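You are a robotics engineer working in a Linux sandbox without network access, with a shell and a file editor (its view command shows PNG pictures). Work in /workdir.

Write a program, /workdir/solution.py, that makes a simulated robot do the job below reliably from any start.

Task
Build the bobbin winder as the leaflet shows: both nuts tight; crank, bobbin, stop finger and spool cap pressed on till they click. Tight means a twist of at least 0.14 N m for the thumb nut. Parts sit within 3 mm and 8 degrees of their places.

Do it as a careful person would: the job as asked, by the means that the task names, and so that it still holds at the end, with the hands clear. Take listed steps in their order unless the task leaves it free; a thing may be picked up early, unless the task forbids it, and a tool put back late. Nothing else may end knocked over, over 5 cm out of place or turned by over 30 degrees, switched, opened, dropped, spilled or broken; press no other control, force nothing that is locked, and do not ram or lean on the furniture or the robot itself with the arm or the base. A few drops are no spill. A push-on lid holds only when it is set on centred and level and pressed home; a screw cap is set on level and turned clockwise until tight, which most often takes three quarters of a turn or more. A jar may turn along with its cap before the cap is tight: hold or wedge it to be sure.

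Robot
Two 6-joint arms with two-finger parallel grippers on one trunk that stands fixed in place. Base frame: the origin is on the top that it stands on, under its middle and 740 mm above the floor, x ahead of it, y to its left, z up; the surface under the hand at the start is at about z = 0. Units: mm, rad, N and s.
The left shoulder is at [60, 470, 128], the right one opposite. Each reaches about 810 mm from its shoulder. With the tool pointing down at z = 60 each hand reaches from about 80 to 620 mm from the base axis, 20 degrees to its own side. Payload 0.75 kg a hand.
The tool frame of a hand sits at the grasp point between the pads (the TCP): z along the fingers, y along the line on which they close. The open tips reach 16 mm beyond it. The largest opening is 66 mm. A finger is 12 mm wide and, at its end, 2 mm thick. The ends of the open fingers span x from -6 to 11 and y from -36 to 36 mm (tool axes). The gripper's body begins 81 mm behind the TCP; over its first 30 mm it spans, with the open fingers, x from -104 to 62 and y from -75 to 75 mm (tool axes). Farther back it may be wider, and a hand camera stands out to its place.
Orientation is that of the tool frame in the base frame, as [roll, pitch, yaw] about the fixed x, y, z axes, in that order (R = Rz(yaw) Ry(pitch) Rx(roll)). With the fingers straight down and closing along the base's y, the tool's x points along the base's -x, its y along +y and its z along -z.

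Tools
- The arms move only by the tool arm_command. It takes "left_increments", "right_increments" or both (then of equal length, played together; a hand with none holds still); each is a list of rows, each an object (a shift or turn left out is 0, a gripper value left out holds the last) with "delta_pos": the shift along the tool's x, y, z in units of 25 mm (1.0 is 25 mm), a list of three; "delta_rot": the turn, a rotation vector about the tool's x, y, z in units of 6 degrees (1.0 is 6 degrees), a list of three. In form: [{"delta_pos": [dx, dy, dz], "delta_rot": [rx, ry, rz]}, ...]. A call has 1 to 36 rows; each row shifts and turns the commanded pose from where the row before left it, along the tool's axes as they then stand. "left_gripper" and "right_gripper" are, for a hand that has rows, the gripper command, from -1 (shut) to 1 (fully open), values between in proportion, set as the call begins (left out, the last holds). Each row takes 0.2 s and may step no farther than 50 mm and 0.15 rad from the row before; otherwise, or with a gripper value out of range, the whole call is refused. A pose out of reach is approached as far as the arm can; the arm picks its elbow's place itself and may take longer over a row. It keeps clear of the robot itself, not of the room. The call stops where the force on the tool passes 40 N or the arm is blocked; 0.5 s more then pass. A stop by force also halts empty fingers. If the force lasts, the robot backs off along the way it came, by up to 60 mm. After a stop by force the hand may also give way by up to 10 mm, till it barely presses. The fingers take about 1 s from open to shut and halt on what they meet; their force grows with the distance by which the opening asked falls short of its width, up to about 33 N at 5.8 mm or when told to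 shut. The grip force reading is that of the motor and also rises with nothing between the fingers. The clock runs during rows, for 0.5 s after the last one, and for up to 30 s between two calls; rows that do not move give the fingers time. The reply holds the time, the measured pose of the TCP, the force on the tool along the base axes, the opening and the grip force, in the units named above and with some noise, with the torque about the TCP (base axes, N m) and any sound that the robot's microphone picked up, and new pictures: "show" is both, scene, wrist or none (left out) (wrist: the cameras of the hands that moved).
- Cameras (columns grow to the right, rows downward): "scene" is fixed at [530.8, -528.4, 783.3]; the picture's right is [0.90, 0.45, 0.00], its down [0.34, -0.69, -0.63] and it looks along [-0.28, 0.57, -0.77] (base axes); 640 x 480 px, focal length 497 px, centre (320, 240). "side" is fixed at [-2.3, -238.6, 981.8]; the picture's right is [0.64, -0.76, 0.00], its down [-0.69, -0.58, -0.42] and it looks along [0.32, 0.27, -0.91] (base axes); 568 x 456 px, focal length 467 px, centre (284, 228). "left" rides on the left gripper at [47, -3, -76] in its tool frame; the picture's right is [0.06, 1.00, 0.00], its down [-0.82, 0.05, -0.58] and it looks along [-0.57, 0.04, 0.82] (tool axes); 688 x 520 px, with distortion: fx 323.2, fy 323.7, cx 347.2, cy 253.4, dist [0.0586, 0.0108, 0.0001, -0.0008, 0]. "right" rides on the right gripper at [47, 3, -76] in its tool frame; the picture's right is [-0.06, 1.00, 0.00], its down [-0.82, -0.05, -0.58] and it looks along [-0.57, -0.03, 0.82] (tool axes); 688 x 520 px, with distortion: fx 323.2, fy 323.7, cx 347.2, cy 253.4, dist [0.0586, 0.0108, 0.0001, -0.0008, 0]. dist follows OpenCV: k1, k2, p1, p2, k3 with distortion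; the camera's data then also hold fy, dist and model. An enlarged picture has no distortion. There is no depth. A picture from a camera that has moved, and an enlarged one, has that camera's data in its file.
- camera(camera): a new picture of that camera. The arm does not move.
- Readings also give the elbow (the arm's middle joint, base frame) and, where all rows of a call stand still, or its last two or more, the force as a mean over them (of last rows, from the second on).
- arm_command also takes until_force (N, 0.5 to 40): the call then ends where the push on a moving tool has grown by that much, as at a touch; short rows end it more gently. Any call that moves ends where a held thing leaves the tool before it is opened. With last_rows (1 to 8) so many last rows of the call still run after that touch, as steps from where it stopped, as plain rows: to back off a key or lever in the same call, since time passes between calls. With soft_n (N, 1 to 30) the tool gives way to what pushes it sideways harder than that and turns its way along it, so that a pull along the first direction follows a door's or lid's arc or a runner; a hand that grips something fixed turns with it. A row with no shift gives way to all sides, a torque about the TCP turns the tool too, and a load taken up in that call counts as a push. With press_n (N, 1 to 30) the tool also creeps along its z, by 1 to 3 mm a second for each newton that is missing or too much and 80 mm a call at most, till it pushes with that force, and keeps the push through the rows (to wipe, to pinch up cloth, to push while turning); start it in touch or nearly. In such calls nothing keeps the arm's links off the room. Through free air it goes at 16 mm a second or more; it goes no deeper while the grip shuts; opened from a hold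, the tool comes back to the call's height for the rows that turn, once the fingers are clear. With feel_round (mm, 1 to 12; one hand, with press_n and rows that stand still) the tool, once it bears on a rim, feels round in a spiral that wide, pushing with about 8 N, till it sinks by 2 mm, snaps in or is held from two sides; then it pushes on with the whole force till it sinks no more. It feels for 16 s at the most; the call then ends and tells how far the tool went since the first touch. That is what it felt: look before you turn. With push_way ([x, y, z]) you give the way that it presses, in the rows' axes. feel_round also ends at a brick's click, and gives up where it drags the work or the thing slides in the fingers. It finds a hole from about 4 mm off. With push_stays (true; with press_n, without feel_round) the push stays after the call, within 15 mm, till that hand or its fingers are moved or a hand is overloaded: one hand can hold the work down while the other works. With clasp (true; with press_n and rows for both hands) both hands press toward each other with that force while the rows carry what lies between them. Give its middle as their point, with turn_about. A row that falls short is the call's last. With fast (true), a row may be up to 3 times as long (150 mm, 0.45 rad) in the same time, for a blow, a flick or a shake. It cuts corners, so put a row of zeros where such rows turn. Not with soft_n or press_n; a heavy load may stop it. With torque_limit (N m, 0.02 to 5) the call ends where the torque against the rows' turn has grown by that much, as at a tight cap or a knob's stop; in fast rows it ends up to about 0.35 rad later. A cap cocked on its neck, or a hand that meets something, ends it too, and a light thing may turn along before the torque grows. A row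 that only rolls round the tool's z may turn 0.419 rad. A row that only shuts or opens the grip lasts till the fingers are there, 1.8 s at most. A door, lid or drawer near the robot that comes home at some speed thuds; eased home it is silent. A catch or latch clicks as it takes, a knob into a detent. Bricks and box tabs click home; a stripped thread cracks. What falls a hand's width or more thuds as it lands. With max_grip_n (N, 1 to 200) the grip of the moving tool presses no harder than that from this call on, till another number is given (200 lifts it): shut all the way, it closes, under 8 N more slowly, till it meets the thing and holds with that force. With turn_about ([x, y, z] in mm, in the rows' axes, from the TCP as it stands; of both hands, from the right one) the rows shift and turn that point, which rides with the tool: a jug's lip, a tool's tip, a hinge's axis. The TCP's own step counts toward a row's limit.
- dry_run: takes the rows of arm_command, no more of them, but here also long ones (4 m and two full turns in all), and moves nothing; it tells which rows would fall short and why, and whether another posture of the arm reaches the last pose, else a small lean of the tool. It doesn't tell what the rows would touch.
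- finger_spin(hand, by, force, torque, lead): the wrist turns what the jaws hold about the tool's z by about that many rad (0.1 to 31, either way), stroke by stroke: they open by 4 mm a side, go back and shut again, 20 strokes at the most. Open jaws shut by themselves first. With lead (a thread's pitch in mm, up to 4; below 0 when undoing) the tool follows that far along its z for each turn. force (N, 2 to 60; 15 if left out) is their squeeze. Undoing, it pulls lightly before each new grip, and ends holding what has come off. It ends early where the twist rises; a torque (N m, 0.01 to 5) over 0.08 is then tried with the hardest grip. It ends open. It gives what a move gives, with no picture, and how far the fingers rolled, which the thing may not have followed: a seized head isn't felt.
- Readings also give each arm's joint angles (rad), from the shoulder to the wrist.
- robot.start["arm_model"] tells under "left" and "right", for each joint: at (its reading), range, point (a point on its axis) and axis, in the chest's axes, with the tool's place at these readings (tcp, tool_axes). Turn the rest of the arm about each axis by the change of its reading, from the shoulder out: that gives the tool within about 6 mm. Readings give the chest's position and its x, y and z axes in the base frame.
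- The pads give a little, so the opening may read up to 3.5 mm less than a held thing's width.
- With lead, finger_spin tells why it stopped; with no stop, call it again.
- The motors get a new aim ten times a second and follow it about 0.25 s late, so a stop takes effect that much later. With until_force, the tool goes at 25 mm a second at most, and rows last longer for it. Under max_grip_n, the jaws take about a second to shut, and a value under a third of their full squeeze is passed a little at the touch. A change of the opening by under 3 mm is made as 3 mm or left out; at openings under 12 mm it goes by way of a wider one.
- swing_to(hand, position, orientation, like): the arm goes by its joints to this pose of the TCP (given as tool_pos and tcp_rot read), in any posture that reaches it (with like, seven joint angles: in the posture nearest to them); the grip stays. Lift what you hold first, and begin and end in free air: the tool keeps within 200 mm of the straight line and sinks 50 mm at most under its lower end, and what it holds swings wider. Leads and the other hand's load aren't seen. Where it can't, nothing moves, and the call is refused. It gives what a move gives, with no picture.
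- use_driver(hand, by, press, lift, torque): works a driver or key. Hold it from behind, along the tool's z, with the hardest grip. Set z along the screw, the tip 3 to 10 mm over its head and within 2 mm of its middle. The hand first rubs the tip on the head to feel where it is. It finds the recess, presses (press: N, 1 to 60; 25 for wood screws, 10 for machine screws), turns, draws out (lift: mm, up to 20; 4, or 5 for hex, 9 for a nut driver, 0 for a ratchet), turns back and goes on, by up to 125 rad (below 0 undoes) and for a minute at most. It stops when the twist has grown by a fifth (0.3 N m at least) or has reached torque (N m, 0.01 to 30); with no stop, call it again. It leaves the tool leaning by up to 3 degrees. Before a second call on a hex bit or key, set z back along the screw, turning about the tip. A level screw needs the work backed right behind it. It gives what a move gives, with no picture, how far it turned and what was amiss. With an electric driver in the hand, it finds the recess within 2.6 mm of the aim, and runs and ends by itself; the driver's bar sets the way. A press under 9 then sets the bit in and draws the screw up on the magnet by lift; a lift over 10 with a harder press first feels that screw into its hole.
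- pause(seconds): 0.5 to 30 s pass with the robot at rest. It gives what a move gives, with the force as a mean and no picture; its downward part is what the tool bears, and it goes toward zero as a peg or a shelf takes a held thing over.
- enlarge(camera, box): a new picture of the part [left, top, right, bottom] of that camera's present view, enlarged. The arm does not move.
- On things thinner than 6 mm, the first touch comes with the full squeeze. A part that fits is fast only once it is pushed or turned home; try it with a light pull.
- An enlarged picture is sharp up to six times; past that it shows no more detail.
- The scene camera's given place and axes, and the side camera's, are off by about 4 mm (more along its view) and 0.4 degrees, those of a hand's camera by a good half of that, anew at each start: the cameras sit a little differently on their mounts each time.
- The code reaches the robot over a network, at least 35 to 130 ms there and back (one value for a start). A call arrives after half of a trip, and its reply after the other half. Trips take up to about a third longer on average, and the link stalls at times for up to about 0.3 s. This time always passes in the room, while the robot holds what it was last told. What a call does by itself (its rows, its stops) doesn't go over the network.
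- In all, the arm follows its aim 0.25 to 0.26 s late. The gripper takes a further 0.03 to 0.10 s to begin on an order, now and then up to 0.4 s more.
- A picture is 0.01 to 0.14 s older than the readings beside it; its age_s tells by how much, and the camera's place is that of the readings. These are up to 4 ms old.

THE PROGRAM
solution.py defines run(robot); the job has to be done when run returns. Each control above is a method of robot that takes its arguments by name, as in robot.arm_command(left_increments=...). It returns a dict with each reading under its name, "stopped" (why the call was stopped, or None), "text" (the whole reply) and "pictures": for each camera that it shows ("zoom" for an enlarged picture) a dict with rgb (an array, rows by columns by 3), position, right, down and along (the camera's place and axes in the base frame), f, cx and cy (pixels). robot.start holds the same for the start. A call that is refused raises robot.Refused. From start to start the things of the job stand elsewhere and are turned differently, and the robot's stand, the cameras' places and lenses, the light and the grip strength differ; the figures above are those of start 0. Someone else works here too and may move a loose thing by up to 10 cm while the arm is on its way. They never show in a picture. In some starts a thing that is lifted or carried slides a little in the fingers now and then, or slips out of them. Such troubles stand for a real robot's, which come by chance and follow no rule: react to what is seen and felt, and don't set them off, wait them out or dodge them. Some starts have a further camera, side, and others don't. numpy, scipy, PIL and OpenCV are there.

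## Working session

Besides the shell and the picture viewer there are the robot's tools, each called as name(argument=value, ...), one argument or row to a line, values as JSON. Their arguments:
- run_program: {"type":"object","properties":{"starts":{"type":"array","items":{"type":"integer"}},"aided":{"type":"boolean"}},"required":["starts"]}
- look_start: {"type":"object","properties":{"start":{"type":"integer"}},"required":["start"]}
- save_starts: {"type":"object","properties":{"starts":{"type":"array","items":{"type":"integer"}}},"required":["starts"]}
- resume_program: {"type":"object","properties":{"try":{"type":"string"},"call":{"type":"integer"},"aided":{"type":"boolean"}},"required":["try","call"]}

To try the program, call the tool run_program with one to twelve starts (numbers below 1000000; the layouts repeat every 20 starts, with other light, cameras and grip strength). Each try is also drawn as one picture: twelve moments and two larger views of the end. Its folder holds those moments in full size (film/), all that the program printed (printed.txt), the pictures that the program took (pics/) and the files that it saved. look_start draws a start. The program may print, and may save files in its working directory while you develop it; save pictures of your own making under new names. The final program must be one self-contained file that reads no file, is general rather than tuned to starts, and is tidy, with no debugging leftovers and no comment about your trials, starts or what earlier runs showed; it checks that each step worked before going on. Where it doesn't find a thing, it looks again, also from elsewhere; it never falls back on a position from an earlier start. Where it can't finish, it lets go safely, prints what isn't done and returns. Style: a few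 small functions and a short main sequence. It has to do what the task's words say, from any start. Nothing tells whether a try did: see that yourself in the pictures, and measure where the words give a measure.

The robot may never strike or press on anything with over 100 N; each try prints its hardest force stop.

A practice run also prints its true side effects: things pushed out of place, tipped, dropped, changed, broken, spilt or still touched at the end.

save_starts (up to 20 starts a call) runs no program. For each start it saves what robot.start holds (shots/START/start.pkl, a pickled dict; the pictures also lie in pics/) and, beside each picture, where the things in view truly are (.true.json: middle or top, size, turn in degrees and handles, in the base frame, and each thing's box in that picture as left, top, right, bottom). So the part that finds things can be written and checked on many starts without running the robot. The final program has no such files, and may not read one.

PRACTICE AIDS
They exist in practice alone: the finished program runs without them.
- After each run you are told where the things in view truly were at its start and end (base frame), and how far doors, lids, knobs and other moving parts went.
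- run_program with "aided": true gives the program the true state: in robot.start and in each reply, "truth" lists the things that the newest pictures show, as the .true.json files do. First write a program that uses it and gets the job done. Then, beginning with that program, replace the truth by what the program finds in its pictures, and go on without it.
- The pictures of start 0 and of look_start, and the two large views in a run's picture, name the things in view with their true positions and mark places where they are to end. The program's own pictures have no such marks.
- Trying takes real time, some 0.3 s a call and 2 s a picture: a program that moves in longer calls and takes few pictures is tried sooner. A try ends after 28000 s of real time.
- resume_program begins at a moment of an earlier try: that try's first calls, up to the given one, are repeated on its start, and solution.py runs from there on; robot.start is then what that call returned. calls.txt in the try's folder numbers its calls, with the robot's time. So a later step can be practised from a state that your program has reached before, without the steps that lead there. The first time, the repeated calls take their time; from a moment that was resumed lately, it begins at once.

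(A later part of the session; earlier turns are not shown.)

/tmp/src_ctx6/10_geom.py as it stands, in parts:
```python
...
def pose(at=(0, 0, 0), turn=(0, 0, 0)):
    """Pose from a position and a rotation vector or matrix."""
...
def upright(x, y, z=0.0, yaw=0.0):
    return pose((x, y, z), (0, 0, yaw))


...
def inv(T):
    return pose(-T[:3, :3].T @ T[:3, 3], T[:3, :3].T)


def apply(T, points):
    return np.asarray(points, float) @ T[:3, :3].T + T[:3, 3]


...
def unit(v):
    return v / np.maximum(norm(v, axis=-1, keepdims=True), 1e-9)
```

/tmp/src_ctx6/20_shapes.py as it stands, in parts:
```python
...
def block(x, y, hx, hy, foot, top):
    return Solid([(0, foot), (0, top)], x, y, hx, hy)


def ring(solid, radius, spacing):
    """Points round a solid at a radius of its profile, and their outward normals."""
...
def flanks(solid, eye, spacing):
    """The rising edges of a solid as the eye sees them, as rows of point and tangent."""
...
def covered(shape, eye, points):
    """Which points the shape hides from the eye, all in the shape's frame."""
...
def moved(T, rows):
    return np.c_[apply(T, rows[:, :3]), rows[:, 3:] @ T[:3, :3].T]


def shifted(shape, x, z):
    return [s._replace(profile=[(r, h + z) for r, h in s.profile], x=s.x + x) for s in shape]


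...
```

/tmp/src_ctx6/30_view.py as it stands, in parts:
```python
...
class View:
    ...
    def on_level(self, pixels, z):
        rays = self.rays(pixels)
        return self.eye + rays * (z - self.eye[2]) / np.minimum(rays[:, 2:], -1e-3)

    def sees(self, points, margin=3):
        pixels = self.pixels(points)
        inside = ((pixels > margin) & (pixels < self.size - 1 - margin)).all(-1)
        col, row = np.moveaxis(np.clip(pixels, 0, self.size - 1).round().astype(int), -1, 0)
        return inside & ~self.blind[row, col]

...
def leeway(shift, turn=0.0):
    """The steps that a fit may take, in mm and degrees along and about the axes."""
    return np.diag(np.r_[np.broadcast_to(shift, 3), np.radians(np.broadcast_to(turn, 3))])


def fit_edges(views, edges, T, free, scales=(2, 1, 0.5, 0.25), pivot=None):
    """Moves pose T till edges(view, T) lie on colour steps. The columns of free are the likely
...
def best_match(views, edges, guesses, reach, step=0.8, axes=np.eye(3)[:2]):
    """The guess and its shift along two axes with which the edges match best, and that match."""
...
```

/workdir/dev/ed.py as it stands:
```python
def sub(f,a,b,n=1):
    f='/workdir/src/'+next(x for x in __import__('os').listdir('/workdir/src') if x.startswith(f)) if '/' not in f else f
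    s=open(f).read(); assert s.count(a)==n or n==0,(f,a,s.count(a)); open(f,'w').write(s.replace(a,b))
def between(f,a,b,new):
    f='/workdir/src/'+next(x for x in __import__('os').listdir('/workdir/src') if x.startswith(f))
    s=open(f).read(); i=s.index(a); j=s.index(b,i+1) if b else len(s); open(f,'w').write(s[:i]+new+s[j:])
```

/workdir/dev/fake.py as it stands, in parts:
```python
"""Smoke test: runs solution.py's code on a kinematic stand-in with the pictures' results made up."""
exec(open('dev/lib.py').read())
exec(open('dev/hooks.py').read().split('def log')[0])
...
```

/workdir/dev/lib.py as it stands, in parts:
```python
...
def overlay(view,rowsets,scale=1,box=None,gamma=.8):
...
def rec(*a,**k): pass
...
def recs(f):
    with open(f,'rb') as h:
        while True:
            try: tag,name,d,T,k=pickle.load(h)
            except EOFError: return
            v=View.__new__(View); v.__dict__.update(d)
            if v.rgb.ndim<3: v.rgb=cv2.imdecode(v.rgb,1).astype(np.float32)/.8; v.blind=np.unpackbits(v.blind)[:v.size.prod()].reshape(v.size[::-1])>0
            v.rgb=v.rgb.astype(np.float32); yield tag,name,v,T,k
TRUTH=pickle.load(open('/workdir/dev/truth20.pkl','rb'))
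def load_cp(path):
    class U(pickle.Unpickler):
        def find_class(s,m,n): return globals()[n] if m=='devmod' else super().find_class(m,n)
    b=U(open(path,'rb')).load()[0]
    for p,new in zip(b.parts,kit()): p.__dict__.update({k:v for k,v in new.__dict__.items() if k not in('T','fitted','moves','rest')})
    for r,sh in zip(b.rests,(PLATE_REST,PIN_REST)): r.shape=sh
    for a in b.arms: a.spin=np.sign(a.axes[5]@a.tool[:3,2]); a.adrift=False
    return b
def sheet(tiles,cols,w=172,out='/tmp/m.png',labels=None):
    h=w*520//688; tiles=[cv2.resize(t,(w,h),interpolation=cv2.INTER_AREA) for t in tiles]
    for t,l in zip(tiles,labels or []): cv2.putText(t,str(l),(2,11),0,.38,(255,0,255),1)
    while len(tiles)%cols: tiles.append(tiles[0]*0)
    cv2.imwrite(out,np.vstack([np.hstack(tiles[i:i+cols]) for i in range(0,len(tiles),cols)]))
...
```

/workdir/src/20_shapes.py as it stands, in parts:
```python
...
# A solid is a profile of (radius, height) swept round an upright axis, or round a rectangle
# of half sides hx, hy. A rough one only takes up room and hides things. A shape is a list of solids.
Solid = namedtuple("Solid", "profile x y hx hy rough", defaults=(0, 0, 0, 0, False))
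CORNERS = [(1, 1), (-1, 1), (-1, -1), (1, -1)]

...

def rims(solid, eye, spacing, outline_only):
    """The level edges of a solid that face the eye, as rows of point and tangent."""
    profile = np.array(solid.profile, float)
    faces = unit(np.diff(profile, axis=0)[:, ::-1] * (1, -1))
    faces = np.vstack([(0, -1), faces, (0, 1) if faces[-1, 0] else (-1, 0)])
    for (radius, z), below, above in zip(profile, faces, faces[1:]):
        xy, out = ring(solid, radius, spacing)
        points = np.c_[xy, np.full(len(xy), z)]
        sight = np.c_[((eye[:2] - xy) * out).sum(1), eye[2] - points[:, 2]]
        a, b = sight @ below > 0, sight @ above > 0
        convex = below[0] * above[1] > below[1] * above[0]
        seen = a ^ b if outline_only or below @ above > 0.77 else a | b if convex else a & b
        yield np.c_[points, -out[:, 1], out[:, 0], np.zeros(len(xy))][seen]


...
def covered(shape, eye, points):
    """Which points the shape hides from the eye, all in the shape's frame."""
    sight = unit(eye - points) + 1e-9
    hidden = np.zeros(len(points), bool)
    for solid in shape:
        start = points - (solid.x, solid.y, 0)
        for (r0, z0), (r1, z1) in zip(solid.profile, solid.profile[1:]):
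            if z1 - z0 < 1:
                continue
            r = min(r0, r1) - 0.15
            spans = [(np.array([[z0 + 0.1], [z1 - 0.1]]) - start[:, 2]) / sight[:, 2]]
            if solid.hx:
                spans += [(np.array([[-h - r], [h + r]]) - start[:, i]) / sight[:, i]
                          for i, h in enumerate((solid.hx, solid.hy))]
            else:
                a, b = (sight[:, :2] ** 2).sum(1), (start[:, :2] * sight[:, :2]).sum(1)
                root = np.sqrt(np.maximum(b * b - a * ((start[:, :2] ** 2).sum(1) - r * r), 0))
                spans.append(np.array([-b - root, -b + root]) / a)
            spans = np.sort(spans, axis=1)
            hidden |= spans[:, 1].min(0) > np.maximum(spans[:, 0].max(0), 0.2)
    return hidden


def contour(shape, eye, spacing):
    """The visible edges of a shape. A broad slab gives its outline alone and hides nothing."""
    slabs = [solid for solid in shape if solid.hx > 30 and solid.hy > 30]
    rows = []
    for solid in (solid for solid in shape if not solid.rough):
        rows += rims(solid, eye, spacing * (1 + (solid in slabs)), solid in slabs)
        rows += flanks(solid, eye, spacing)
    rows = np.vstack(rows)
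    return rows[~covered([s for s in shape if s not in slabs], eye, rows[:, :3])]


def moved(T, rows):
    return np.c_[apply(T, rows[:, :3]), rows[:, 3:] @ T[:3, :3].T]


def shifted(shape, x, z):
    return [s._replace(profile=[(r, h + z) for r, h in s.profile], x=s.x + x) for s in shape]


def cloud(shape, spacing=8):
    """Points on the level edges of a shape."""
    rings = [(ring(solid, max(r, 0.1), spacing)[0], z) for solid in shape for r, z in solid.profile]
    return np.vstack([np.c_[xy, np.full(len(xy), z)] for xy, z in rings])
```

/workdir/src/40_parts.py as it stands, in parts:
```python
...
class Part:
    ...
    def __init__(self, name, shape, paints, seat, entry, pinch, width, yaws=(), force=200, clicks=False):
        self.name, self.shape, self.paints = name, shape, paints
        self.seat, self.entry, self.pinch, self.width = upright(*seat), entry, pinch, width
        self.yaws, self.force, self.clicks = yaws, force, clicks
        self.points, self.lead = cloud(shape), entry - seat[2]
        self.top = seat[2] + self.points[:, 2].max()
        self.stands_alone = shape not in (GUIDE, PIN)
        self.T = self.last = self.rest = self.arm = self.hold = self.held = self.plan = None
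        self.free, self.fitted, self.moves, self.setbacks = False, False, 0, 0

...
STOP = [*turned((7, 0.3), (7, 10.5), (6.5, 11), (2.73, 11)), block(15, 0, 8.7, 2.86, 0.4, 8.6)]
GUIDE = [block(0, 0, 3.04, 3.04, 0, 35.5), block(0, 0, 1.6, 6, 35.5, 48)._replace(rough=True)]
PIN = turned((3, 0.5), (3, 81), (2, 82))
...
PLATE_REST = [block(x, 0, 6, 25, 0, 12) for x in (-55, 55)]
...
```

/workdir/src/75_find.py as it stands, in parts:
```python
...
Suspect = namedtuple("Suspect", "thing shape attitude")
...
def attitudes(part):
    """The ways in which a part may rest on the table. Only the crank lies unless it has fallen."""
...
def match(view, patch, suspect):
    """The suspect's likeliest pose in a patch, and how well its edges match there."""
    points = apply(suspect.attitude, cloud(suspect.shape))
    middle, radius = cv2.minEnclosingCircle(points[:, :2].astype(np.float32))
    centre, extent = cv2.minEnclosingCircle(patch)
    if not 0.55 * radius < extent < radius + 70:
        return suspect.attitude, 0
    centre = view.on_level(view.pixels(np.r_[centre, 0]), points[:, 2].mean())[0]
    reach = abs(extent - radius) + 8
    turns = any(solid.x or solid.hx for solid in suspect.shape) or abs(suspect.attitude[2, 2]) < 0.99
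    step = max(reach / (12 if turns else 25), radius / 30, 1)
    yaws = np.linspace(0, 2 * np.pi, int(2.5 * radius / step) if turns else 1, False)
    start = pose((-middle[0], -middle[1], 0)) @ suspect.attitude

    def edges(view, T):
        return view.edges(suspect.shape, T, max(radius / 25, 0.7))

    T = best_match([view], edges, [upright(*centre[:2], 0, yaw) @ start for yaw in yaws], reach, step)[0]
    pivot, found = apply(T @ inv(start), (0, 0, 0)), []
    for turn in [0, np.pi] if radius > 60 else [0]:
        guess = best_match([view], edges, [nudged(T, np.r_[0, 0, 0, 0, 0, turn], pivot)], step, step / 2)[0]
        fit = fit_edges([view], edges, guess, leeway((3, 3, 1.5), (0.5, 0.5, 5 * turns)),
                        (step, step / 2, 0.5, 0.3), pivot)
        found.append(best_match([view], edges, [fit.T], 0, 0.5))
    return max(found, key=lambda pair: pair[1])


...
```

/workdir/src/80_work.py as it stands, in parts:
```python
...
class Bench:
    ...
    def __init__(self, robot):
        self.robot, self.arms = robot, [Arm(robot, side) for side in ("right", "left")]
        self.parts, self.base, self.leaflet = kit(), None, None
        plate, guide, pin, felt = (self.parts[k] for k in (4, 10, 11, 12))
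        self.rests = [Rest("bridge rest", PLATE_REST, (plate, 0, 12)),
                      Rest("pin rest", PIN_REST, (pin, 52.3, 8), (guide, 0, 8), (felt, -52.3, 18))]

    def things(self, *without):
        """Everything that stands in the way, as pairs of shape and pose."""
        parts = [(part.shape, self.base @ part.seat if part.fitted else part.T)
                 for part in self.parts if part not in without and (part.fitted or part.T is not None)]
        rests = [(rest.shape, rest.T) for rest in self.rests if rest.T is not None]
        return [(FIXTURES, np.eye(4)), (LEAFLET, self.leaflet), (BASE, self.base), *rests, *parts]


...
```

```bash
cd /workdir; for s in 8 3 6; do grep -v "found\|dry" runs/037_start$s/log.txt | sed 's/  */ /g' | cut -c1-150 | grep -v "^ *File\|\^\^\|~~"; echo; done
```

```text
START 10:53:27
PLAN spindle right 96 seated yaw 60 240 lean 9
 seen 103 [ 1.2 1.47 -0.79 0.19 -0.19 0. ] score 0.59 share 0.74
 grasp [-2.14 -0.22 0.17 0.44 0.09 -0.47] width 16.7
DROPPED spindle 114 [ 219.39 -255.84 38.74]
TROUBLE 114 dropped (array([ 219.39, -255.84, 38.74]), 30.7)
PLAN spindle right 122 [ 220. -260. 0.] yaw 316 270 lean 43
 seen 127 [-0.06 -0.32 -0.48 -1.03 -1.07 0.29] score 0.35 share 0.66
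 grasp [-0.36 1.19 0.64 0.3 0.12 -0.1 ] width 16.6
 held 139 [ 0.71 -0.11 0.04 -0.1 0.28 -0. ] tilt 0.2 share 0.71 0.71 pinch [ 2.1 -0.12 12.94]
 set down [ 1.2 -0.75 1.03 -0.08 -0.41 0.08] [-2.4 -1.5 14.2]
PLAN spindle right 148 seated yaw 75 240 lean 9
 seen 154 [ 0.51 2.78 -1.23 -0.1 -0.13 0. ] score 0.55 share 0.71
 grasp [-0.98 -0.99 0.71 0.2 0.25 -0.61] width 16.8
 held 167 [ 0.5 -0.14 -0.62 -0.11 -0.02 0. ] tilt 0.5 share 0.82 0.72 pinch [ 1.91 -0.12 11.1 ]
 base 168 [-0.82 -1.25 -0.36 -0.06 0.11 -0.07] share 0.77
 engage True 172 [-0.29 -0.18 -5.89 -0.48 -0.37 0.2 ] F [ 0.3 -6.8 -0.3] w 16.8
 down lead 14.0 173 [ -0.43 -0.26 -14.43 -0.06 0.14 -0.25] F [-0.2 1.6 10.1] w 16.8
 base 180 [-0.54 -0.16 -0.26 -0.16 -0.11 0.11] share 0.76
 inspect 181 [-0.35 -0.01 -0.39 0.04 0.15 -0. ] score 0.63 share 0.83
CHECKPOINT 3 181 clock 308.4 10:58:10 cpu 75
PLAN bridge plate left 181 seated yaw 270 270 lean -0
 seen 188 [-1. -1.89 0.65 0.18 0.05 -0.12] score 0.89 share 0.89
 grasp [-0.91 -0.43 -1.32 -0.17 -0.15 -0.58] width 27.1
CRASH Traceback (most recent call last):
 try: _run(robot)
 attempt(build, bench)
 step(bench, *arguments)
 try: build_in(bench,part)
 fetch(bench, part)
 pick(bench, part, plan)
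 place=min(place[::2],key=lambda p:norm(p-part.T[:3,3])+3*max(110-Relief.far(bench,p),0))
ValueError: min() iterable argument is empty


START 10:53:27
PLAN spindle left 95 seated yaw 330 240 lean 9
 seen 100 [-0.29 -1.67 -1.9 -0.14 0.01 -0. ] score 0.63 share 0.75
 grasp [-1.04 -0.58 0.33 -0.23 0. 0.59] width 16.6
DROPPED spindle 111 [66.37 72.08 41.75]
TROUBLE 111 dropped (array([66.37, 72.08, 41.75]), 30.4)
FAILED the spindle is out of reach
CHECKPOINT 3 120 clock 200.7 10:56:33 cpu 54
PLAN bridge plate right 120 seated yaw 90 90 lean -0
 seen 127 [-2. 1.88 0.36 0.01 -0.08 -0.24] score 0.79 share 0.90
 grasp [-3.52 -2.13 -2.29 -0.55 0.19 0.44] width 27.2
CRASH Traceback (most recent call last):
 try: _run(robot)
 attempt(build, bench)
 step(bench, *arguments)
 try: build_in(bench,part)
 fetch(bench, part)
 pick(bench, part, plan)
 place=min(place[::2],key=lambda p:norm(p-part.T[:3,3])+3*max(110-Relief.far(bench,p),0))
ValueError: min() iterable argument is empty


START 10:53:27
PLAN spindle left 91 seated yaw 225 240 lean 9
 seen 96 [-2.11 -3.28 -0.08 0.03 -0.03 -0. ] score 0.56 share 0.75
 grasp [-0.89 -0.63 2.33 0.32 -0.05 0.29] width 16.7
DROPPED spindle 107 [358.34 39.25 25.61]
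TROUBLE 107 dropped (array([358.34, 39.25, 25.61]), 30.7)
PLAN spindle left 142 [200. 140. 0.] yaw 26 60 lean 43
 seen 149 [ 0.29 0.01 1.65 0. -0.01 -0.1 ] score 0.46 share 0.74
 grasp [-1.15 0.05 0.43 -0.17 -0.05 -0.03] width 16.4
 held 160 [ 0.04 0.05 0.31 -0.03 -0.46 -0. ] tilt 0.7 share 0.82 0.81 pinch [ 2.4 0.04 14.59]
 set down [ 2.02 -0.43 -0.23 -0.22 0.3 0.6 ] [-3.2 3.1 10.3]
PLAN spindle left 171 seated yaw 255 240 lean 9
 seen 177 [-0.53 -0.46 -0.58 -0.03 -0.07 0. ] score 0.64 share 0.76
 grasp [-0.92 1.31 -0.23 -0.09 -0.2 -0.19] width 16.7
 held 188 [ 0.21 0.03 -0.05 -0.12 0.26 0. ] tilt 0.6 share 0.84 0.70 pinch [ 1.9 0.04 10.77]
 base 189 [-0.57 -0.11 -0.6 0.08 -0.06 -0.03] share 0.77
 engage True 203 [ 0.07 -0.27 -5.02 -0.21 0.13 0.08] F [ 0.5 -0.4 3.1] w 16.7
 down lead 14.0 204 [ 0.58 -0.07 -14.38 -0.04 -0.24 0.03] F [ 1.2 -5.1 12.4] w 16.7
 base 211 [-0.11 0.13 -0.61 -0.07 -0.26 -0.01] share 0.77
 inspect 212 [-0.36 -0.05 0.14 0.04 0.2 -0. ] score 0.55 share 0.84
CHECKPOINT 3 212 clock 345.7 10:58:31 cpu 72
PLAN bridge plate right 212 seated yaw 104 90 lean -0
 seen 219 [ 0.47 -0.46 -0.27 -0.36 -0.12 0.06] score 0.86 share 0.90
 grasp [ 0.23 -0.84 -0.95 0.2 0.07 -0.48] width 27.0
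CRASH Traceback (most recent call last):
 try: _run(robot)
 attempt(build, bench)
 step(bench, *arguments)
 try: build_in(bench,part)
 fetch(bench, part)
 pick(bench, part, plan)
 place=min(place[::2],key=lambda p:norm(p-part.T[:3,3])+3*max(110-Relief.far(bench,p),0))
ValueError: min() iterable argument is empty
```

```bash
cd /workdir; sed -n '/CHECKPOINT found/,$p' runs/037_start11/log.txt | grep -v "dry\|  base\|press z\|mate" | sed 's/  */ /g' | cut -c1-130; grep -c dry runs/037_start11/log.txt
```

```text
CHECKPOINT found 93 clock 180.7 10:56:37 cpu 71
PLAN spindle left 96 seated yaw 330 240 lean 9
 seen 101 [ 0.59 0.66 -1.07 0.01 0.04 -0. ] score 0.57 share 0.80
 grasp [ 0.74 -0.88 0.42 -0.17 -0.38 0.37] width 16.5
DROPPED spindle 110 [430.27 415.07 38.9 ]
TROUBLE 110 dropped (array([430.27, 415.07, 38.9 ]), 30.6)
 found spindle 0.45 [418.68 383.14 8.65] tilt 90
PLAN spindle left 118 [300. 320. 0.] yaw 72 0 lean 43
 seen 123 [ 0.19 2.39 0.65 0.18 -0.05 0.23] score 0.51 share 0.78
 grasp [-0.82 -1.08 0.53 0.43 -0.24 0.05] width 16.6
 held 135 [-0.29 0.11 -0.13 -0.42 -0.38 -0.01] tilt 0.3 share 0.84 0.84 pinch [ 2.1 0.07 14.39]
 set down [-0.56 -0.54 -1.61 -0.12 0.35 -0.21] [-4.4 3.4 11.2]
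PLAN spindle left 144 seated yaw 30 240 lean 9
 seen 150 [ 1.09 0.34 -1.62 0.14 -0.06 0. ] score 0.54 share 0.77
 grasp [-0.31 -0.39 0.73 -0.41 -0.18 -0.03] width 16.8
 held 160 [ 0.41 0.03 -0.57 0.15 0.15 0.04] tilt 0.3 share 0.86 0.82 pinch [ 2.51 0.01 11.28]
 engage True 173 [ 0.17 -0.09 -3.09 0.23 -0.41 0.12] F [-0.9 3.6 6. ] w 16.6
 down lead 14.0 174 [ 0.01 -0.44 -14.4 0.03 0.16 0.08] F [ 0.8 -3.9 4.1] w 16.6
 inspect 182 [-0.32 -0.45 -0.26 -0.05 0.19 0. ] score 0.58 share 0.85
CHECKPOINT 3 182 clock 312.2 10:58:20 cpu 86
PLAN bridge plate left 182 seated yaw 259 270 lean -0
 seen 187 [-2.59 0.94 -0.26 -0.06 0.02 0. ] score 0.91 share 0.89
 grasp [-0.73 -1.16 -0.1 -0.31 0.07 0.51] width 27.2
DROPPED bridge plate 197 [421.23 377.53 33.58]
TROUBLE 197 dropped (array([421.23, 377.53, 33.58]), 41.2)
 found bridge plate 0.92 [418.81 377.86 -0.7 ] tilt 0
PLAN bridge plate left 205 seated yaw 256 270 lean -0
 seen 210 [-1.71 0.09 -0.62 -0.23 0.2 -0.05] score 0.93 share 0.90
 grasp [-0.21 -0.07 0.83 0.24 -0.26 -0.44] width 27.0
 held 220 [ 0.35 -0.11 -0.58 0.08 0.12 0.29] tilt 1.0 share 0.86 0.86 pinch [ 3.09 -0.09 12.57]
 engage True 226 [-0.25 2.05 -4.23 0.69 -0.07 -0.31] F [-2.4 8.8 0.9] w 27.0
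 down lead 23.6 227 [ 0.2 0.47 -23.24 0.23 0.43 0.52] F [ 0.5 -3.7 15.8] w 27.0
 inspect 235 [-0.19 -0.32 0.39 0.38 -0.22 0.57] score 0.84 share 0.89
CHECKPOINT 4 235 clock 386.8 10:59:19 cpu 93
PLAN bobbin left 252 seated yaw 300 285 lean 9
 seen 257 [-0.92 -4.47 -1.2 -0.57 -0.3 0. ] score 0.74 share 0.82
 grasp [ 0.73 -2. 1.26 -0.35 -0.39 -0.43] width 19.4
DROPPED bobbin 269 [60.67 97.38 22.66]
TROUBLE 269 dropped (array([60.67, 97.38, 22.66]), 33.4)
 found bobbin 0.44 [ 71.21 102.8 8.95] tilt 90
PLAN bobbin left 371 [ 80. 100. 0.] yaw 209 150 lean 43
 seen 376 [-2.1 -3.49 0.49 0.2 -0.37 0.27] score 0.65 share 0.82
 grasp [-1.38 0.98 -0.86 0.39 0.7 -0.07] width 19.1
 held 391 [-0.03 0.06 -0.73 -0.17 -0.63 0.04] tilt 0.8 share 0.87 0.87 pinch [ 2.68 0.02 11.35]
 set down [-0.53 -0.7 2.51 -0.64 0.24 -0.1 ] [-0.3 5.9 10.6]
PLAN bobbin right 400 seated yaw 105 75 lean -0
 seen 407 [ 0.86 2.71 -1.5 0.66 0.2 -0. ] score 0.82 share 0.75
 grasp [-0.7 2.79 1.42 0.7 -0.07 0.41] width 19.4
 held 419 [-0.25 -0.05 -0.48 -0.08 -0.38 -0.04] tilt 0.3 share 0.79 0.75 pinch [ 5.52 -0.08 12.04]
 engage True 431 [-0.46 -1.54 -7.38 -0.98 0.25 0.3 ] F [-1. -5.1 1.2] w 19.4
 down lead 13.0 432 [ -0.64 0.37 -12.81 0.06 0.01 -0.22] F [ 5.8 19.2 1.7] w 19.4
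 inspect 440 [ 0.62 0.77 0.71 0.46 -0.02 0. ] score 0.75 share 0.84
 call 447 arm_command | clock: 665.6 / right joints allow a turn about the tool's z of: [2.967, -2.967] / heard: snap
 inspect 454 [ 0.5 0.91 -0.44 0.55 -0.15 -0. ] score 0.69 share 0.82
CHECKPOINT 7 454 clock 670.9 11:03:13 cpu 132
PLAN stop finger right 454 seated yaw 7 0 lean -0
 seen 459 [-0. 0.56 1.1 -0.17 -0.17 -0.4 ] score 0.81 share 0.79
 grasp [-0.03 0.96 -0.84 0.23 0. 0.46] width 12.7
DROPPED stop finger 469 [ 99.02 -34.88 25.56]
TROUBLE 469 dropped (array([ 99.02, -34.88, 25.56]), 26.8)
 found stop finger 0.86 [ 96.55 -38.26 -0.61] tilt 0
PLAN stop finger right 478 seated yaw 3 0 lean 9
 seen 483 [ 0.15 0. -0.09 -0.29 -0.11 -0.21] score 0.84 share 0.80
 grasp [-0.5 -0.53 -0.36 0.04 -0.39 0.31] width 12.7
 held 499 [ 0.49 -0.09 -0.63 -0.12 -0.69 1.89] tilt 1.2 share 0.84 0.84 pinch [ 2.88 -0.08 10.12]
 engage True 509 [-0.03 0.14 -6.77 -0.3 -0.1 0.24] F [1.7 3.9 6.3] w 12.7
 down lead 8.0 510 [ 0. 0.13 -6.78 0.38 0.17 -0.3 ] F [ 8.3 22.6 0. ] w 12.7
 inspect 518 [ 0.06 -0.05 1.31 -0.97 -2.31 -2.1 ] score 0.85 share 0.80
 call 533 arm_command | clock: 781.0 / right joints allow a turn about the tool's z of: [1.745, -4.189] / heard: snap
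 inspect 540 [-0.04 -0.14 0.27 -0.34 0.12 -4.41] score 0.81 share 0.79
CHECKPOINT 9 540 clock 786.1 11:04:57 cpu 147
PLAN thread guide left 540 seated yaw 358 0 lean -0
 seen 547 [-4.36 0.74 2.1 -0.36 0.5 0.27] score 0.68 share 0.85
 grasp [-0.46 0.53 0.09 0.14 -0.21 -0.09] width 4.8
DROPPED thread guide 557 [421.29 404.64 51.56]
TROUBLE 557 dropped (array([421.29, 404.64, 51.56]), 18.9)
 found thread guide 0.51 [318.41 60.54 3.56] tilt 90
PLAN thread guide left 569 [200. 200. 3.56] yaw 79 349 lean 90
 seen 574 [3.8 8.57 3.9 2.46 0.21 0.03] score 0.63 share 0.69
 grasp [-1.52 1.56 -0.2 0.18 0.5 0.37] width 0.0
TROUBLE 581 the fingers missed the thread guide (array([325.83, 97.3 , 5.44]), 0.0)
PLAN thread guide left 584 [260. 200. 7.46] yaw 259 169 lean 90
 seen 589 [ 5.53 2.06 -3.03 -2.08 -0.41 -0.18] score 0.61 share 0.64
 grasp [-1.11 -0.56 2.64 -0.06 -0.17 -0.12] width 0.0
TROUBLE 599 the fingers missed the thread guide (array([332.05, 97.08, 4.33]), 0.0)
PLAN thread guide left 604 [120. 160. 4.43] yaw 79 199 lean 90
 seen 609 [-4.86 1.16 4.19 2.97 3.18 0.1 ] score 0.62 share 0.72
 grasp [ 0.39 0.82 -0.93 -0.15 0.2 0.32] width 0.0
TROUBLE 615 the fingers missed the thread guide (array([328.42, 99.72, 6.05]), 0.0)
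PLAN thread guide left 618 [320. 220. 8.62] yaw 259 199 lean 90
 seen 623 [ 6.37 -10.61 -1.16 0.81 -0.56 5.94] score 0.65 share 0.53
 grasp [-2.23 1.56 -0.98 0.41 0.3 -0.03] width 0.0
TROUBLE 630 the fingers missed the thread guide (array([329.36, 90.42, 5.27]), 0.0)
PLAN thread guide left 633 [260. 220. 7.46] yaw 265 144 lean 90
 seen 638 [-12.23 -11.16 0.33 -0.07 -0.05 -5.77] score 0.65 share 0.67
 grasp [-1.16 0.97 -0.84 0.19 0.28 -0.05] width 0.0
TROUBLE 646 the fingers missed the thread guide (array([320.92, 78.22, 5.69]), 0.0)
PLAN thread guide left 653 [200. 240. 7.78] yaw 259 49 lean 90
 seen 658 [-10.61 -8.81 -0.28 -0.79 1.05 -0.12] score 0.71 share 0.73
 grasp [ 2.24 -2.15 2.23 -0.56 -0.06 0.09] width 0.0
TROUBLE 664 the fingers missed the thread guide (array([313.82, 66.05, 7.97]), 0.0)
PLAN thread guide left 667 seated yaw 83 270 lean 43
 seen 672 [ 8.54 7.82 -4.53 1.54 -1.12 -0.28] score 0.62 share 0.85
TROUBLE 682 the fingers did not get to the thread guide (array([323.63, 68.38, 32.09]), 17.0)
PLAN thread guide left 685 [320. 180. 3.27] yaw 78 48 lean 90
 seen 690 [ 3.06 10.76 6.68 3.52 -1.59 -5.3 ] score 0.58 share 0.47
 grasp [-1.3 1.79 -0.97 0.59 -0. 0.19] width 0.0
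TROUBLE 699 the fingers missed the thread guide (array([324.46, 88.3 , 9.87]), 0.0)
PLAN thread guide left 702 [280. 200. 9.95] yaw 253 103 lean 90
 seen 707 [-10.02 -12.11 -2.31 -0.21 1.8 5.22] score 0.68 share 0.82
 grasp [-0.54 -0.61 -0.84 -0.01 -0.02 -0.01] width 0.0
TROUBLE 713 the fingers missed the thread guide (array([312.83, 74.22, 7.39]), 0.0)
PLAN thread guide left 716 seated yaw 82 270 lean 43
 seen 721 [ 9.32 11.1 2.08 1.53 0.64 -0.03] score 0.63 share 0.73
 grasp [ 0.1 0.62 -0.13 -0.02 0.15 0.2 ] width 0.0
TROUBLE 727 the fingers missed the thread guide (array([322.42, 84.23, 11.45]), 0.0)
PLAN thread guide right 730 [300. -20. 9.73] yaw 258 138 lean 90
 seen 737 [ -2.03 -10.67 -5.78 -0.82 0.03 0.08] score 0.65 share 0.63
 grasp [-1.6 -0.94 -1.67 -0.56 0.6 0.28] width 8.6
TROUBLE 744 the fingers missed the thread guide (array([318.86, 74.18, 3.09]), 8.6)
FAILED the thread guide could not be fitted
CHECKPOINT 10 752 clock 1092.5 11:08:11 cpu 165
PLAN spool pin left 752 seated yaw 313 300 lean -0
 seen 757 [10.82 -2.19 2.41 -1.35 0.92 -0. ] score 0.41 share 0.59
 grasp [-0.77 1.25 -0.15 0.4 -0.06 -0.26] width 4.5
DROPPED spool pin 767 [379.7 60.83 80.86]
TROUBLE 767 dropped (array([379.7 , 60.83, 80.86]), 18.5)
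 found spool pin 0.68 [458.18 21.74 3.57] tilt 90
PLAN spool pin left 802 seated yaw 333 345 lean 43
 seen 809 [-0.08 1.91 0.12 0.03 0.07 0.04] score 0.83 share 0.88
 grasp [-0.18 -1.25 0.8 -0.4 0.03 -0.43] width 4.3
 held 824 [-0.95 -0.25 -0.81 0.13 -1.37 -0. ] tilt 1.3 share 0.87 0.88 pinch [ 3.6 -0.15 16.82]
 engage False 831 [-0.7 0.35 0.42 0.45 -0.85 0.12] F [-2. 4. 6.4] w 4.7
 held 836 [ 0.92 0.4 0.75 -0.39 0.77 -0. ] tilt 0.7 share 0.89 0.88 pinch [ 3.99 -0.02 17.06]
 engage True 847 [-1.94 1.54 -5.44 0.76 1.01 0.17] F [-3.1 4.6 0.7] w 4.7
 down lead 14.0 848 [ 0. 0.72 -13.01 0.31 0.23 -0.15] F [ 4.7 -3.5 12.3] w 4.7
 inspect 856 [ 0.47 -0.14 0.33 0.07 -0.02 0. ] score 0.69 share 0.90
CHECKPOINT 11 856 clock 1241.0 11:10:01 cpu 183
PLAN felt pad left 856 seated yaw 313 255 lean -0
 seen 861 [-0.51 3.61 0.74 -0.22 -0.13 0. ] score 0.86 share 0.86
 grasp [ 0.51 0.19 1.13 -0.52 -0.15 0.5 ] width 32.9
DROPPED felt pad 870 [420.79 398.73 37.11]
TROUBLE 870 dropped (array([420.79, 398.73, 37.11]), 46.9)
 found felt pad 0.73 [418.71 397.25 -0.5 ] tilt 0
PLAN felt pad left 878 seated yaw 30 285 lean -0
 seen 883 [ 1.01 0.78 3.07 0.47 -0.17 0. ] score 0.83 share 0.62
 grasp [ 0.67 -0.44 -0.44 -0.02 -0.31 0.25] width 33.5
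 held 893 [ 0.98 -0.04 -0.93 -0.49 -4.94 -0. ] tilt 4.6 share 0.73 0.73 pinch [ 4.27 -0.06 13.14]
 engage True 900 [-1.73 1.15 -5.52 0.92 0.65 -0.36] F [-3.9 6.2 -0.5] w 33.5
 down lead 68.0 901 [ 0.83 -0.5 -67.44 0.1 0.01 0.3 ] F [-1. -2.8 9.9] w 33.8
 inspect 909 [ 0.34 -0.18 -0.29 -0.47 -0.31 -0. ] score 0.91 share 0.86
CHECKPOINT 12 909 clock 1312.8 11:11:17 cpu 190
PLAN thread spool left 909 seated yaw 315 300 lean -0
 seen 915 [-1.1 -2.31 -1.53 -0.9 0.01 0. ] score 0.83 share 0.79
 grasp [ 0.27 -0.32 0.59 -0.24 -0.17 0.1 ] width 28.5
DROPPED thread spool 924 [435.65 394.26 74.69]
TROUBLE 924 dropped (array([435.65, 394.26, 74.69]), 42.5)
 found thread spool 0.44 [425.79 316.86 11.75] tilt 90
PLAN thread spool left 932 [300. 260. 0.] yaw 94 180 lean 43
 seen 937 [ 0.46 0.25 -2.37 1.93 0.17 -0.09] score 0.66 share 0.69
 grasp [ 0.47 -0.4 0.53 0.02 -0.34 -0.29] width 28.2
 held 948 [ 0.5 0.82 -0.34 -1.39 0.86 -0.01] tilt 1.3 share 0.75 0.75 pinch [ 2.07 0.1 13.35]
 set down [-1.46 0.52 0.61 -0.03 -0.02 -0.21] [-4. 3.5 8.7]
PLAN thread spool left 957 seated yaw 315 330 lean -0
 seen 962 [ 2.56 -0.81 -1.29 -0.5 -0.7 0. ] score 0.88 share 0.80
 grasp [-0.36 0.13 -0.66 -0.34 0.23 0.04] width 28.9
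 held 973 [-0.04 -0.18 -0.06 0.3 0.55 -0. ] tilt 0.7 share 0.79 0.79 pinch [ 1.91 -0. 10.48]
 engage True 983 [-1.35 1.22 -3.58 0.62 0.22 -0.31] F [-1.3 2.4 1. ] w 28.9
 down lead 64.0 984 [ -0.94 -0.15 -64.66 -0.05 0.38 0.42] F [ 0.7 -2.8 10.2] w 28.9
 inspect 992 [-0.62 -0.18 -0.75 0.07 0.86 0. ] score 0.93 share 0.82
CHECKPOINT 13 992 clock 1434.3 11:13:08 cpu 202
END 1444.9
26
```

```bash
cd /workdir; export OMP_NUM_THREADS=1; cat > /tmp/e.py <<'E'
exec(open('dev/ed.py').read())
sub('20','''# of half sides hx, hy. A rough one only takes up room and hides things. A shape is a list of solids.
Solid = namedtuple("Solid", "profile x y hx hy rough", defaults=(0, 0, 0, 0, False))
''','''# of half sides hx, hy, in a frame of its own if it has one. A shape is a list of solids.
Solid = namedtuple("Solid", "profile x y hx hy frame", defaults=(0, 0, 0, 0, None))
''')
sub('20','''def rims(solid''','''def inward(solid, points):
    return points if solid.frame is None else apply(inv(solid.frame), points)


def rims(solid''')
sub('20','''    sight = unit(eye - points) + 1e-9
    hidden = np.zeros(len(points), bool)
    for solid in shape:
        start = points - (solid.x, solid.y, 0)
''','''    hidden = np.zeros(len(points), bool)
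    for solid in shape:
        start = inward(solid, points)
        start, sight = start - (solid.x, solid.y, 0), unit(inward(solid, eye) - start) + 1e-9
''')
between('20','    slabs = [solid','def moved','''    slabs = [solid.hx > 30 and solid.hy > 30 for solid in shape]
    rows = []
    for solid, slab in zip(shape, slabs):
        own = inward(solid, eye)
        edges = [*rims(solid, own, spacing * (1 + slab), slab), *flanks(solid, own, spacing)]
        rows += edges if solid.frame is None else [moved(solid.frame, edge) for edge in edges]
    rows = np.vstack(rows)
    return rows[~covered([solid for solid, slab in zip(shape, slabs) if not slab], eye, rows[:, :3])]


''')
between('20','def shifted',None,'''def shifted(shape, x, z):
    step = pose((x, 0, z))
    return [solid._replace(frame=step if solid.frame is None else step @ solid.frame) for solid in shape]


def cloud(shape, spacing=8):
    """Points on the rims of a shape."""
    found = []
    for solid in shape:
        for radius, z in solid.profile:
            points = np.insert(ring(solid, max(radius, 0.1), spacing)[0], 2, z, axis=1)
            found.append(points if solid.frame is None else apply(solid.frame, points))
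    return np.vstack(found)
''')
sub('40','''block(0, 0, 1.6, 6, 35.5, 48)._replace(rough=True)]''','''
         Solid([(4, -0.6), (6.9, -0.6), (6.9, 0.6), (4, 0.6)], frame=pose((0, 0, 41), (0, -np.pi / 2, 0)))]''')
sub('40','35.5), \n','35.5),\n')
sub('40','shape not in (GUIDE, PIN)','name not in ("thread guide", "spool pin")')
sub('75','any(solid.x or solid.hx for solid in suspect.shape)','any(solid.hx for solid in suspect.shape)')
E
python3 /tmp/e.py; grep -n " in (CRANK\| in (GUIDE\|== GUIDE\|not in without" src/*; cat > /tmp/g.py <<'E'
exec(open('dev/lib.py').read())
print([t for k in range(20) for t in TRUTH[k] if t['name']=='bridge rest'][:1])
b=load_cp('runs/037_start11/cp_9.pkl'); tiles=[]; labels=[]
R=b.rests[0].T
for i,(tag,name,v,T,k) in enumerate(recs('runs/037_start11/rec.pkl')):
    if tag=='patch' and i>40 and len(tiles)<8:
        if v.sees(np.array([[427,424,3.]]))[0]:
            p=b.parts[10]; p.last=np.zeros(3); s=Suspect(p,GUIDE,attitudes(p)[0]); T,sc=match(v,k['patch'],s); print(i,sc,T[:3,3],T[:3,2])
            tiles.append(overlay(v,[v.edges(GUIDE,T,.7)]))
    if tag=='seen' and name=='thread guide' and len(tiles)<3: tiles.append(overlay(v,[v.edges(GUIDE,T,.7),v.edges(PLATE_REST,R,.7)]))
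sheet(tiles[:6],3,458)
E
python3 -W ignore /tmp/g.py
```

```text
src/80_work.py:18:                 for part in self.parts if part not in without and (part.fitted or part.T is not None)]
src/80_work.py:29:    yaws = np.linspace(-0.6, 0.6, 31) if part.shape in (CRANK, STOP) else [0]
src/80_work.py:62:    T = best_match([view], edges, spun(part, T), 1.5 * (part.shape in (CRANK, STOP)), 0.5)[0]
src/80_work.py:346:        if part.shape in (CRANK, STOP) and abs(step[5]) > (0.12 if arm.clicked else 0.07):
[{'name': 'bridge rest', 'centre': [366.0, 76.0, 6.0], 'size': [122.0, 50.0, 12.0], 'yaw': -87.0, 'tilt': 0, 'foot_top_z': [0.0, 12.0], 'box': [171, 233, 219, 276]}]
47 0.18006497495073337 [442.39 412.11   2.97] [0.26 0.97 0.  ]
120 0.14931938331335068 [382.74 407.75   3.01] [ 1.  -0.1  0. ]
144 0.4253824037119818 [428.41 444.87   4.37] [-0.12 -0.99  0.  ]
157 0.23230321758079547 [431.34 402.8    1.69] [-0.12  0.99 -0.  ]
```

View /tmp/m.png

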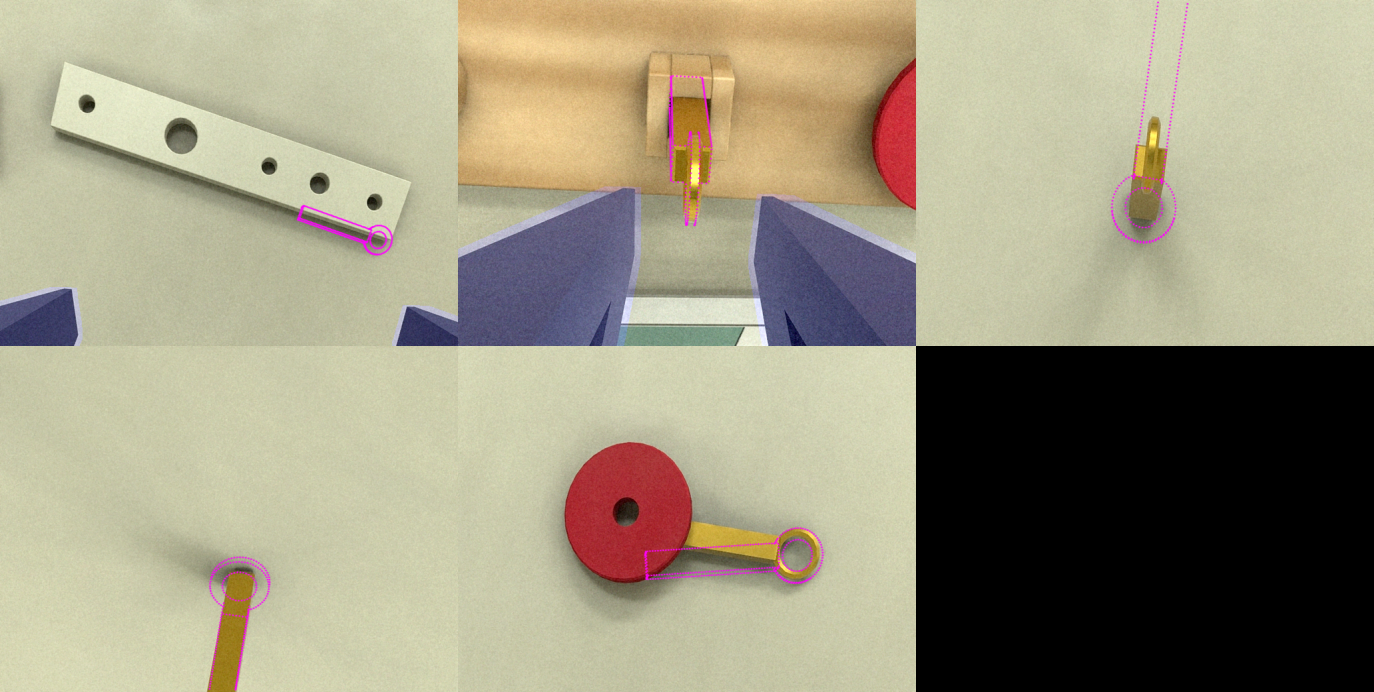

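```bash
cd /workdir; export OMP_NUM_THREADS=1; cat > /tmp/g.py <<'E'
exec(open('dev/lib.py').read())
import itertools
b=load_cp('runs/037_start11/cp_9.pkl'); tiles=[]; R=b.rests[0].T
def G(r,t,z,h=35.5): return [block(0,0,3.04,3.04,0,h),Solid([(r-2*t,-t/2),(r,-t/2),(r,t/2),(r-2*t,t/2)],frame=pose((0,0,z),(0,-np.pi/2,0)))]
S=[]
for i,(tag,name,v,T,k) in enumerate(recs('runs/037_start11/rec.pkl')):
    if i==157:
        lie=v; 
    if tag=='patch' and 120<i<150 and len(tiles)<1 and v.sees(R[None,:3,3])[0]:
        sh=PLATE_REST+[block(0,0,49,7,0,4)]; f=fit_edges([v],lambda v,T:v.edges(PLATE_REST,T,.7),R,leeway(4,2)); tiles.append(overlay(v,[v.edges(sh,f.T,1.5)]))
for d in('033_start46','033_start47','033_start52','033_start55'):
    for tag,name,v,T,k in recs(f'runs/{d}/rec.pkl'):
        if name=='thread guide' and tag in('held','insp'): S.append((v,T))
p=b.parts[10]; p.last=0
A=attitudes(p)[-1]; A=pose((0,0,3),(0,1.57,0)); g=G(6.4,1.3,41.6)
c=lie.on_level([[797%458*1.502,(553-346)*1.502]],3)[0]
T=best_match([lie],lambda v,T:v.edges(g,T,.4),[upright(c[0],c[1],0,y)@pose((-41.6,0,0))@A for y in np.arange(0,6.28,.04)],3,.5)[0]
S=S[:8]+[(lie,T)]*3
for r,t,z in itertools.product((6.1,6.4,6.7),(1.1,1.4),(41,41.6,42.2)):
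    g=G(r,t,z); F=[fit_edges([v],lambda v,T:v.edges(g,T,.3),T,leeway(1,2),(.5,.25,.12)) for v,T in S[:9]]
    print(r,t,z,np.array([f.share for f in F]),'%.3f'%np.mean([f.share for f in F]))
g=G(6.4,1.3,41.6)
for v,T in S[:4]+S[-1:]:
    f=fit_edges([v],lambda v,T:v.edges(g,T,.3),T,leeway(1,2),(.5,.25,.12)); tiles.append(overlay(v,[v.edges(g,f.T,.7)]))
sheet(tiles[:6],3,458)
E
python3 -W ignore /tmp/g.py
```

```text
6.1 1.1 41 [0.88 0.8  0.85 0.84 0.88 0.73 0.85 0.83 0.65] 0.813
6.1 1.1 41.6 [0.89 0.81 0.82 0.84 0.88 0.73 0.84 0.81 0.64] 0.805
6.1 1.1 42.2 [0.87 0.8  0.82 0.83 0.87 0.72 0.83 0.8  0.62] 0.795
6.1 1.4 41 [0.87 0.78 0.83 0.82 0.88 0.73 0.83 0.83 0.68] 0.806
6.1 1.4 41.6 [0.87 0.77 0.82 0.81 0.88 0.73 0.82 0.82 0.62] 0.793
6.1 1.4 42.2 [0.86 0.77 0.81 0.81 0.86 0.73 0.81 0.81 0.61] 0.784
6.4 1.1 41 [0.88 0.79 0.84 0.84 0.88 0.72 0.85 0.83 0.74] 0.819
6.4 1.1 41.6 [0.87 0.79 0.83 0.83 0.87 0.72 0.83 0.8  0.7 ] 0.804
6.4 1.1 42.2 [0.85 0.79 0.81 0.82 0.83 0.71 0.8  0.79 0.66] 0.784
6.4 1.4 41 [0.87 0.77 0.84 0.82 0.87 0.72 0.85 0.85 0.68] 0.808
6.4 1.4 41.6 [0.87 0.76 0.82 0.81 0.86 0.72 0.82 0.82 0.66] 0.793
6.4 1.4 42.2 [0.84 0.75 0.8  0.8  0.81 0.71 0.79 0.78 0.65] 0.771
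6.7 1.1 41 [0.82 0.77 0.84 0.83 0.81 0.72 0.81 0.79 0.69] 0.787
6.7 1.1 41.6 [0.82 0.78 0.81 0.82 0.8  0.71 0.8  0.78 0.69] 0.780
6.7 1.1 42.2 [0.82 0.79 0.79 0.81 0.81 0.69 0.75 0.74 0.68] 0.765
6.7 1.4 41 [0.8  0.75 0.83 0.82 0.81 0.72 0.82 0.81 0.6 ] 0.772
6.7 1.4 41.6 [0.82 0.75 0.8  0.81 0.8  0.71 0.8  0.79 0.59] 0.761
6.7 1.4 42.2 [0.82 0.75 0.8  0.8  0.79 0.7  0.75 0.75 0.59] 0.748
```

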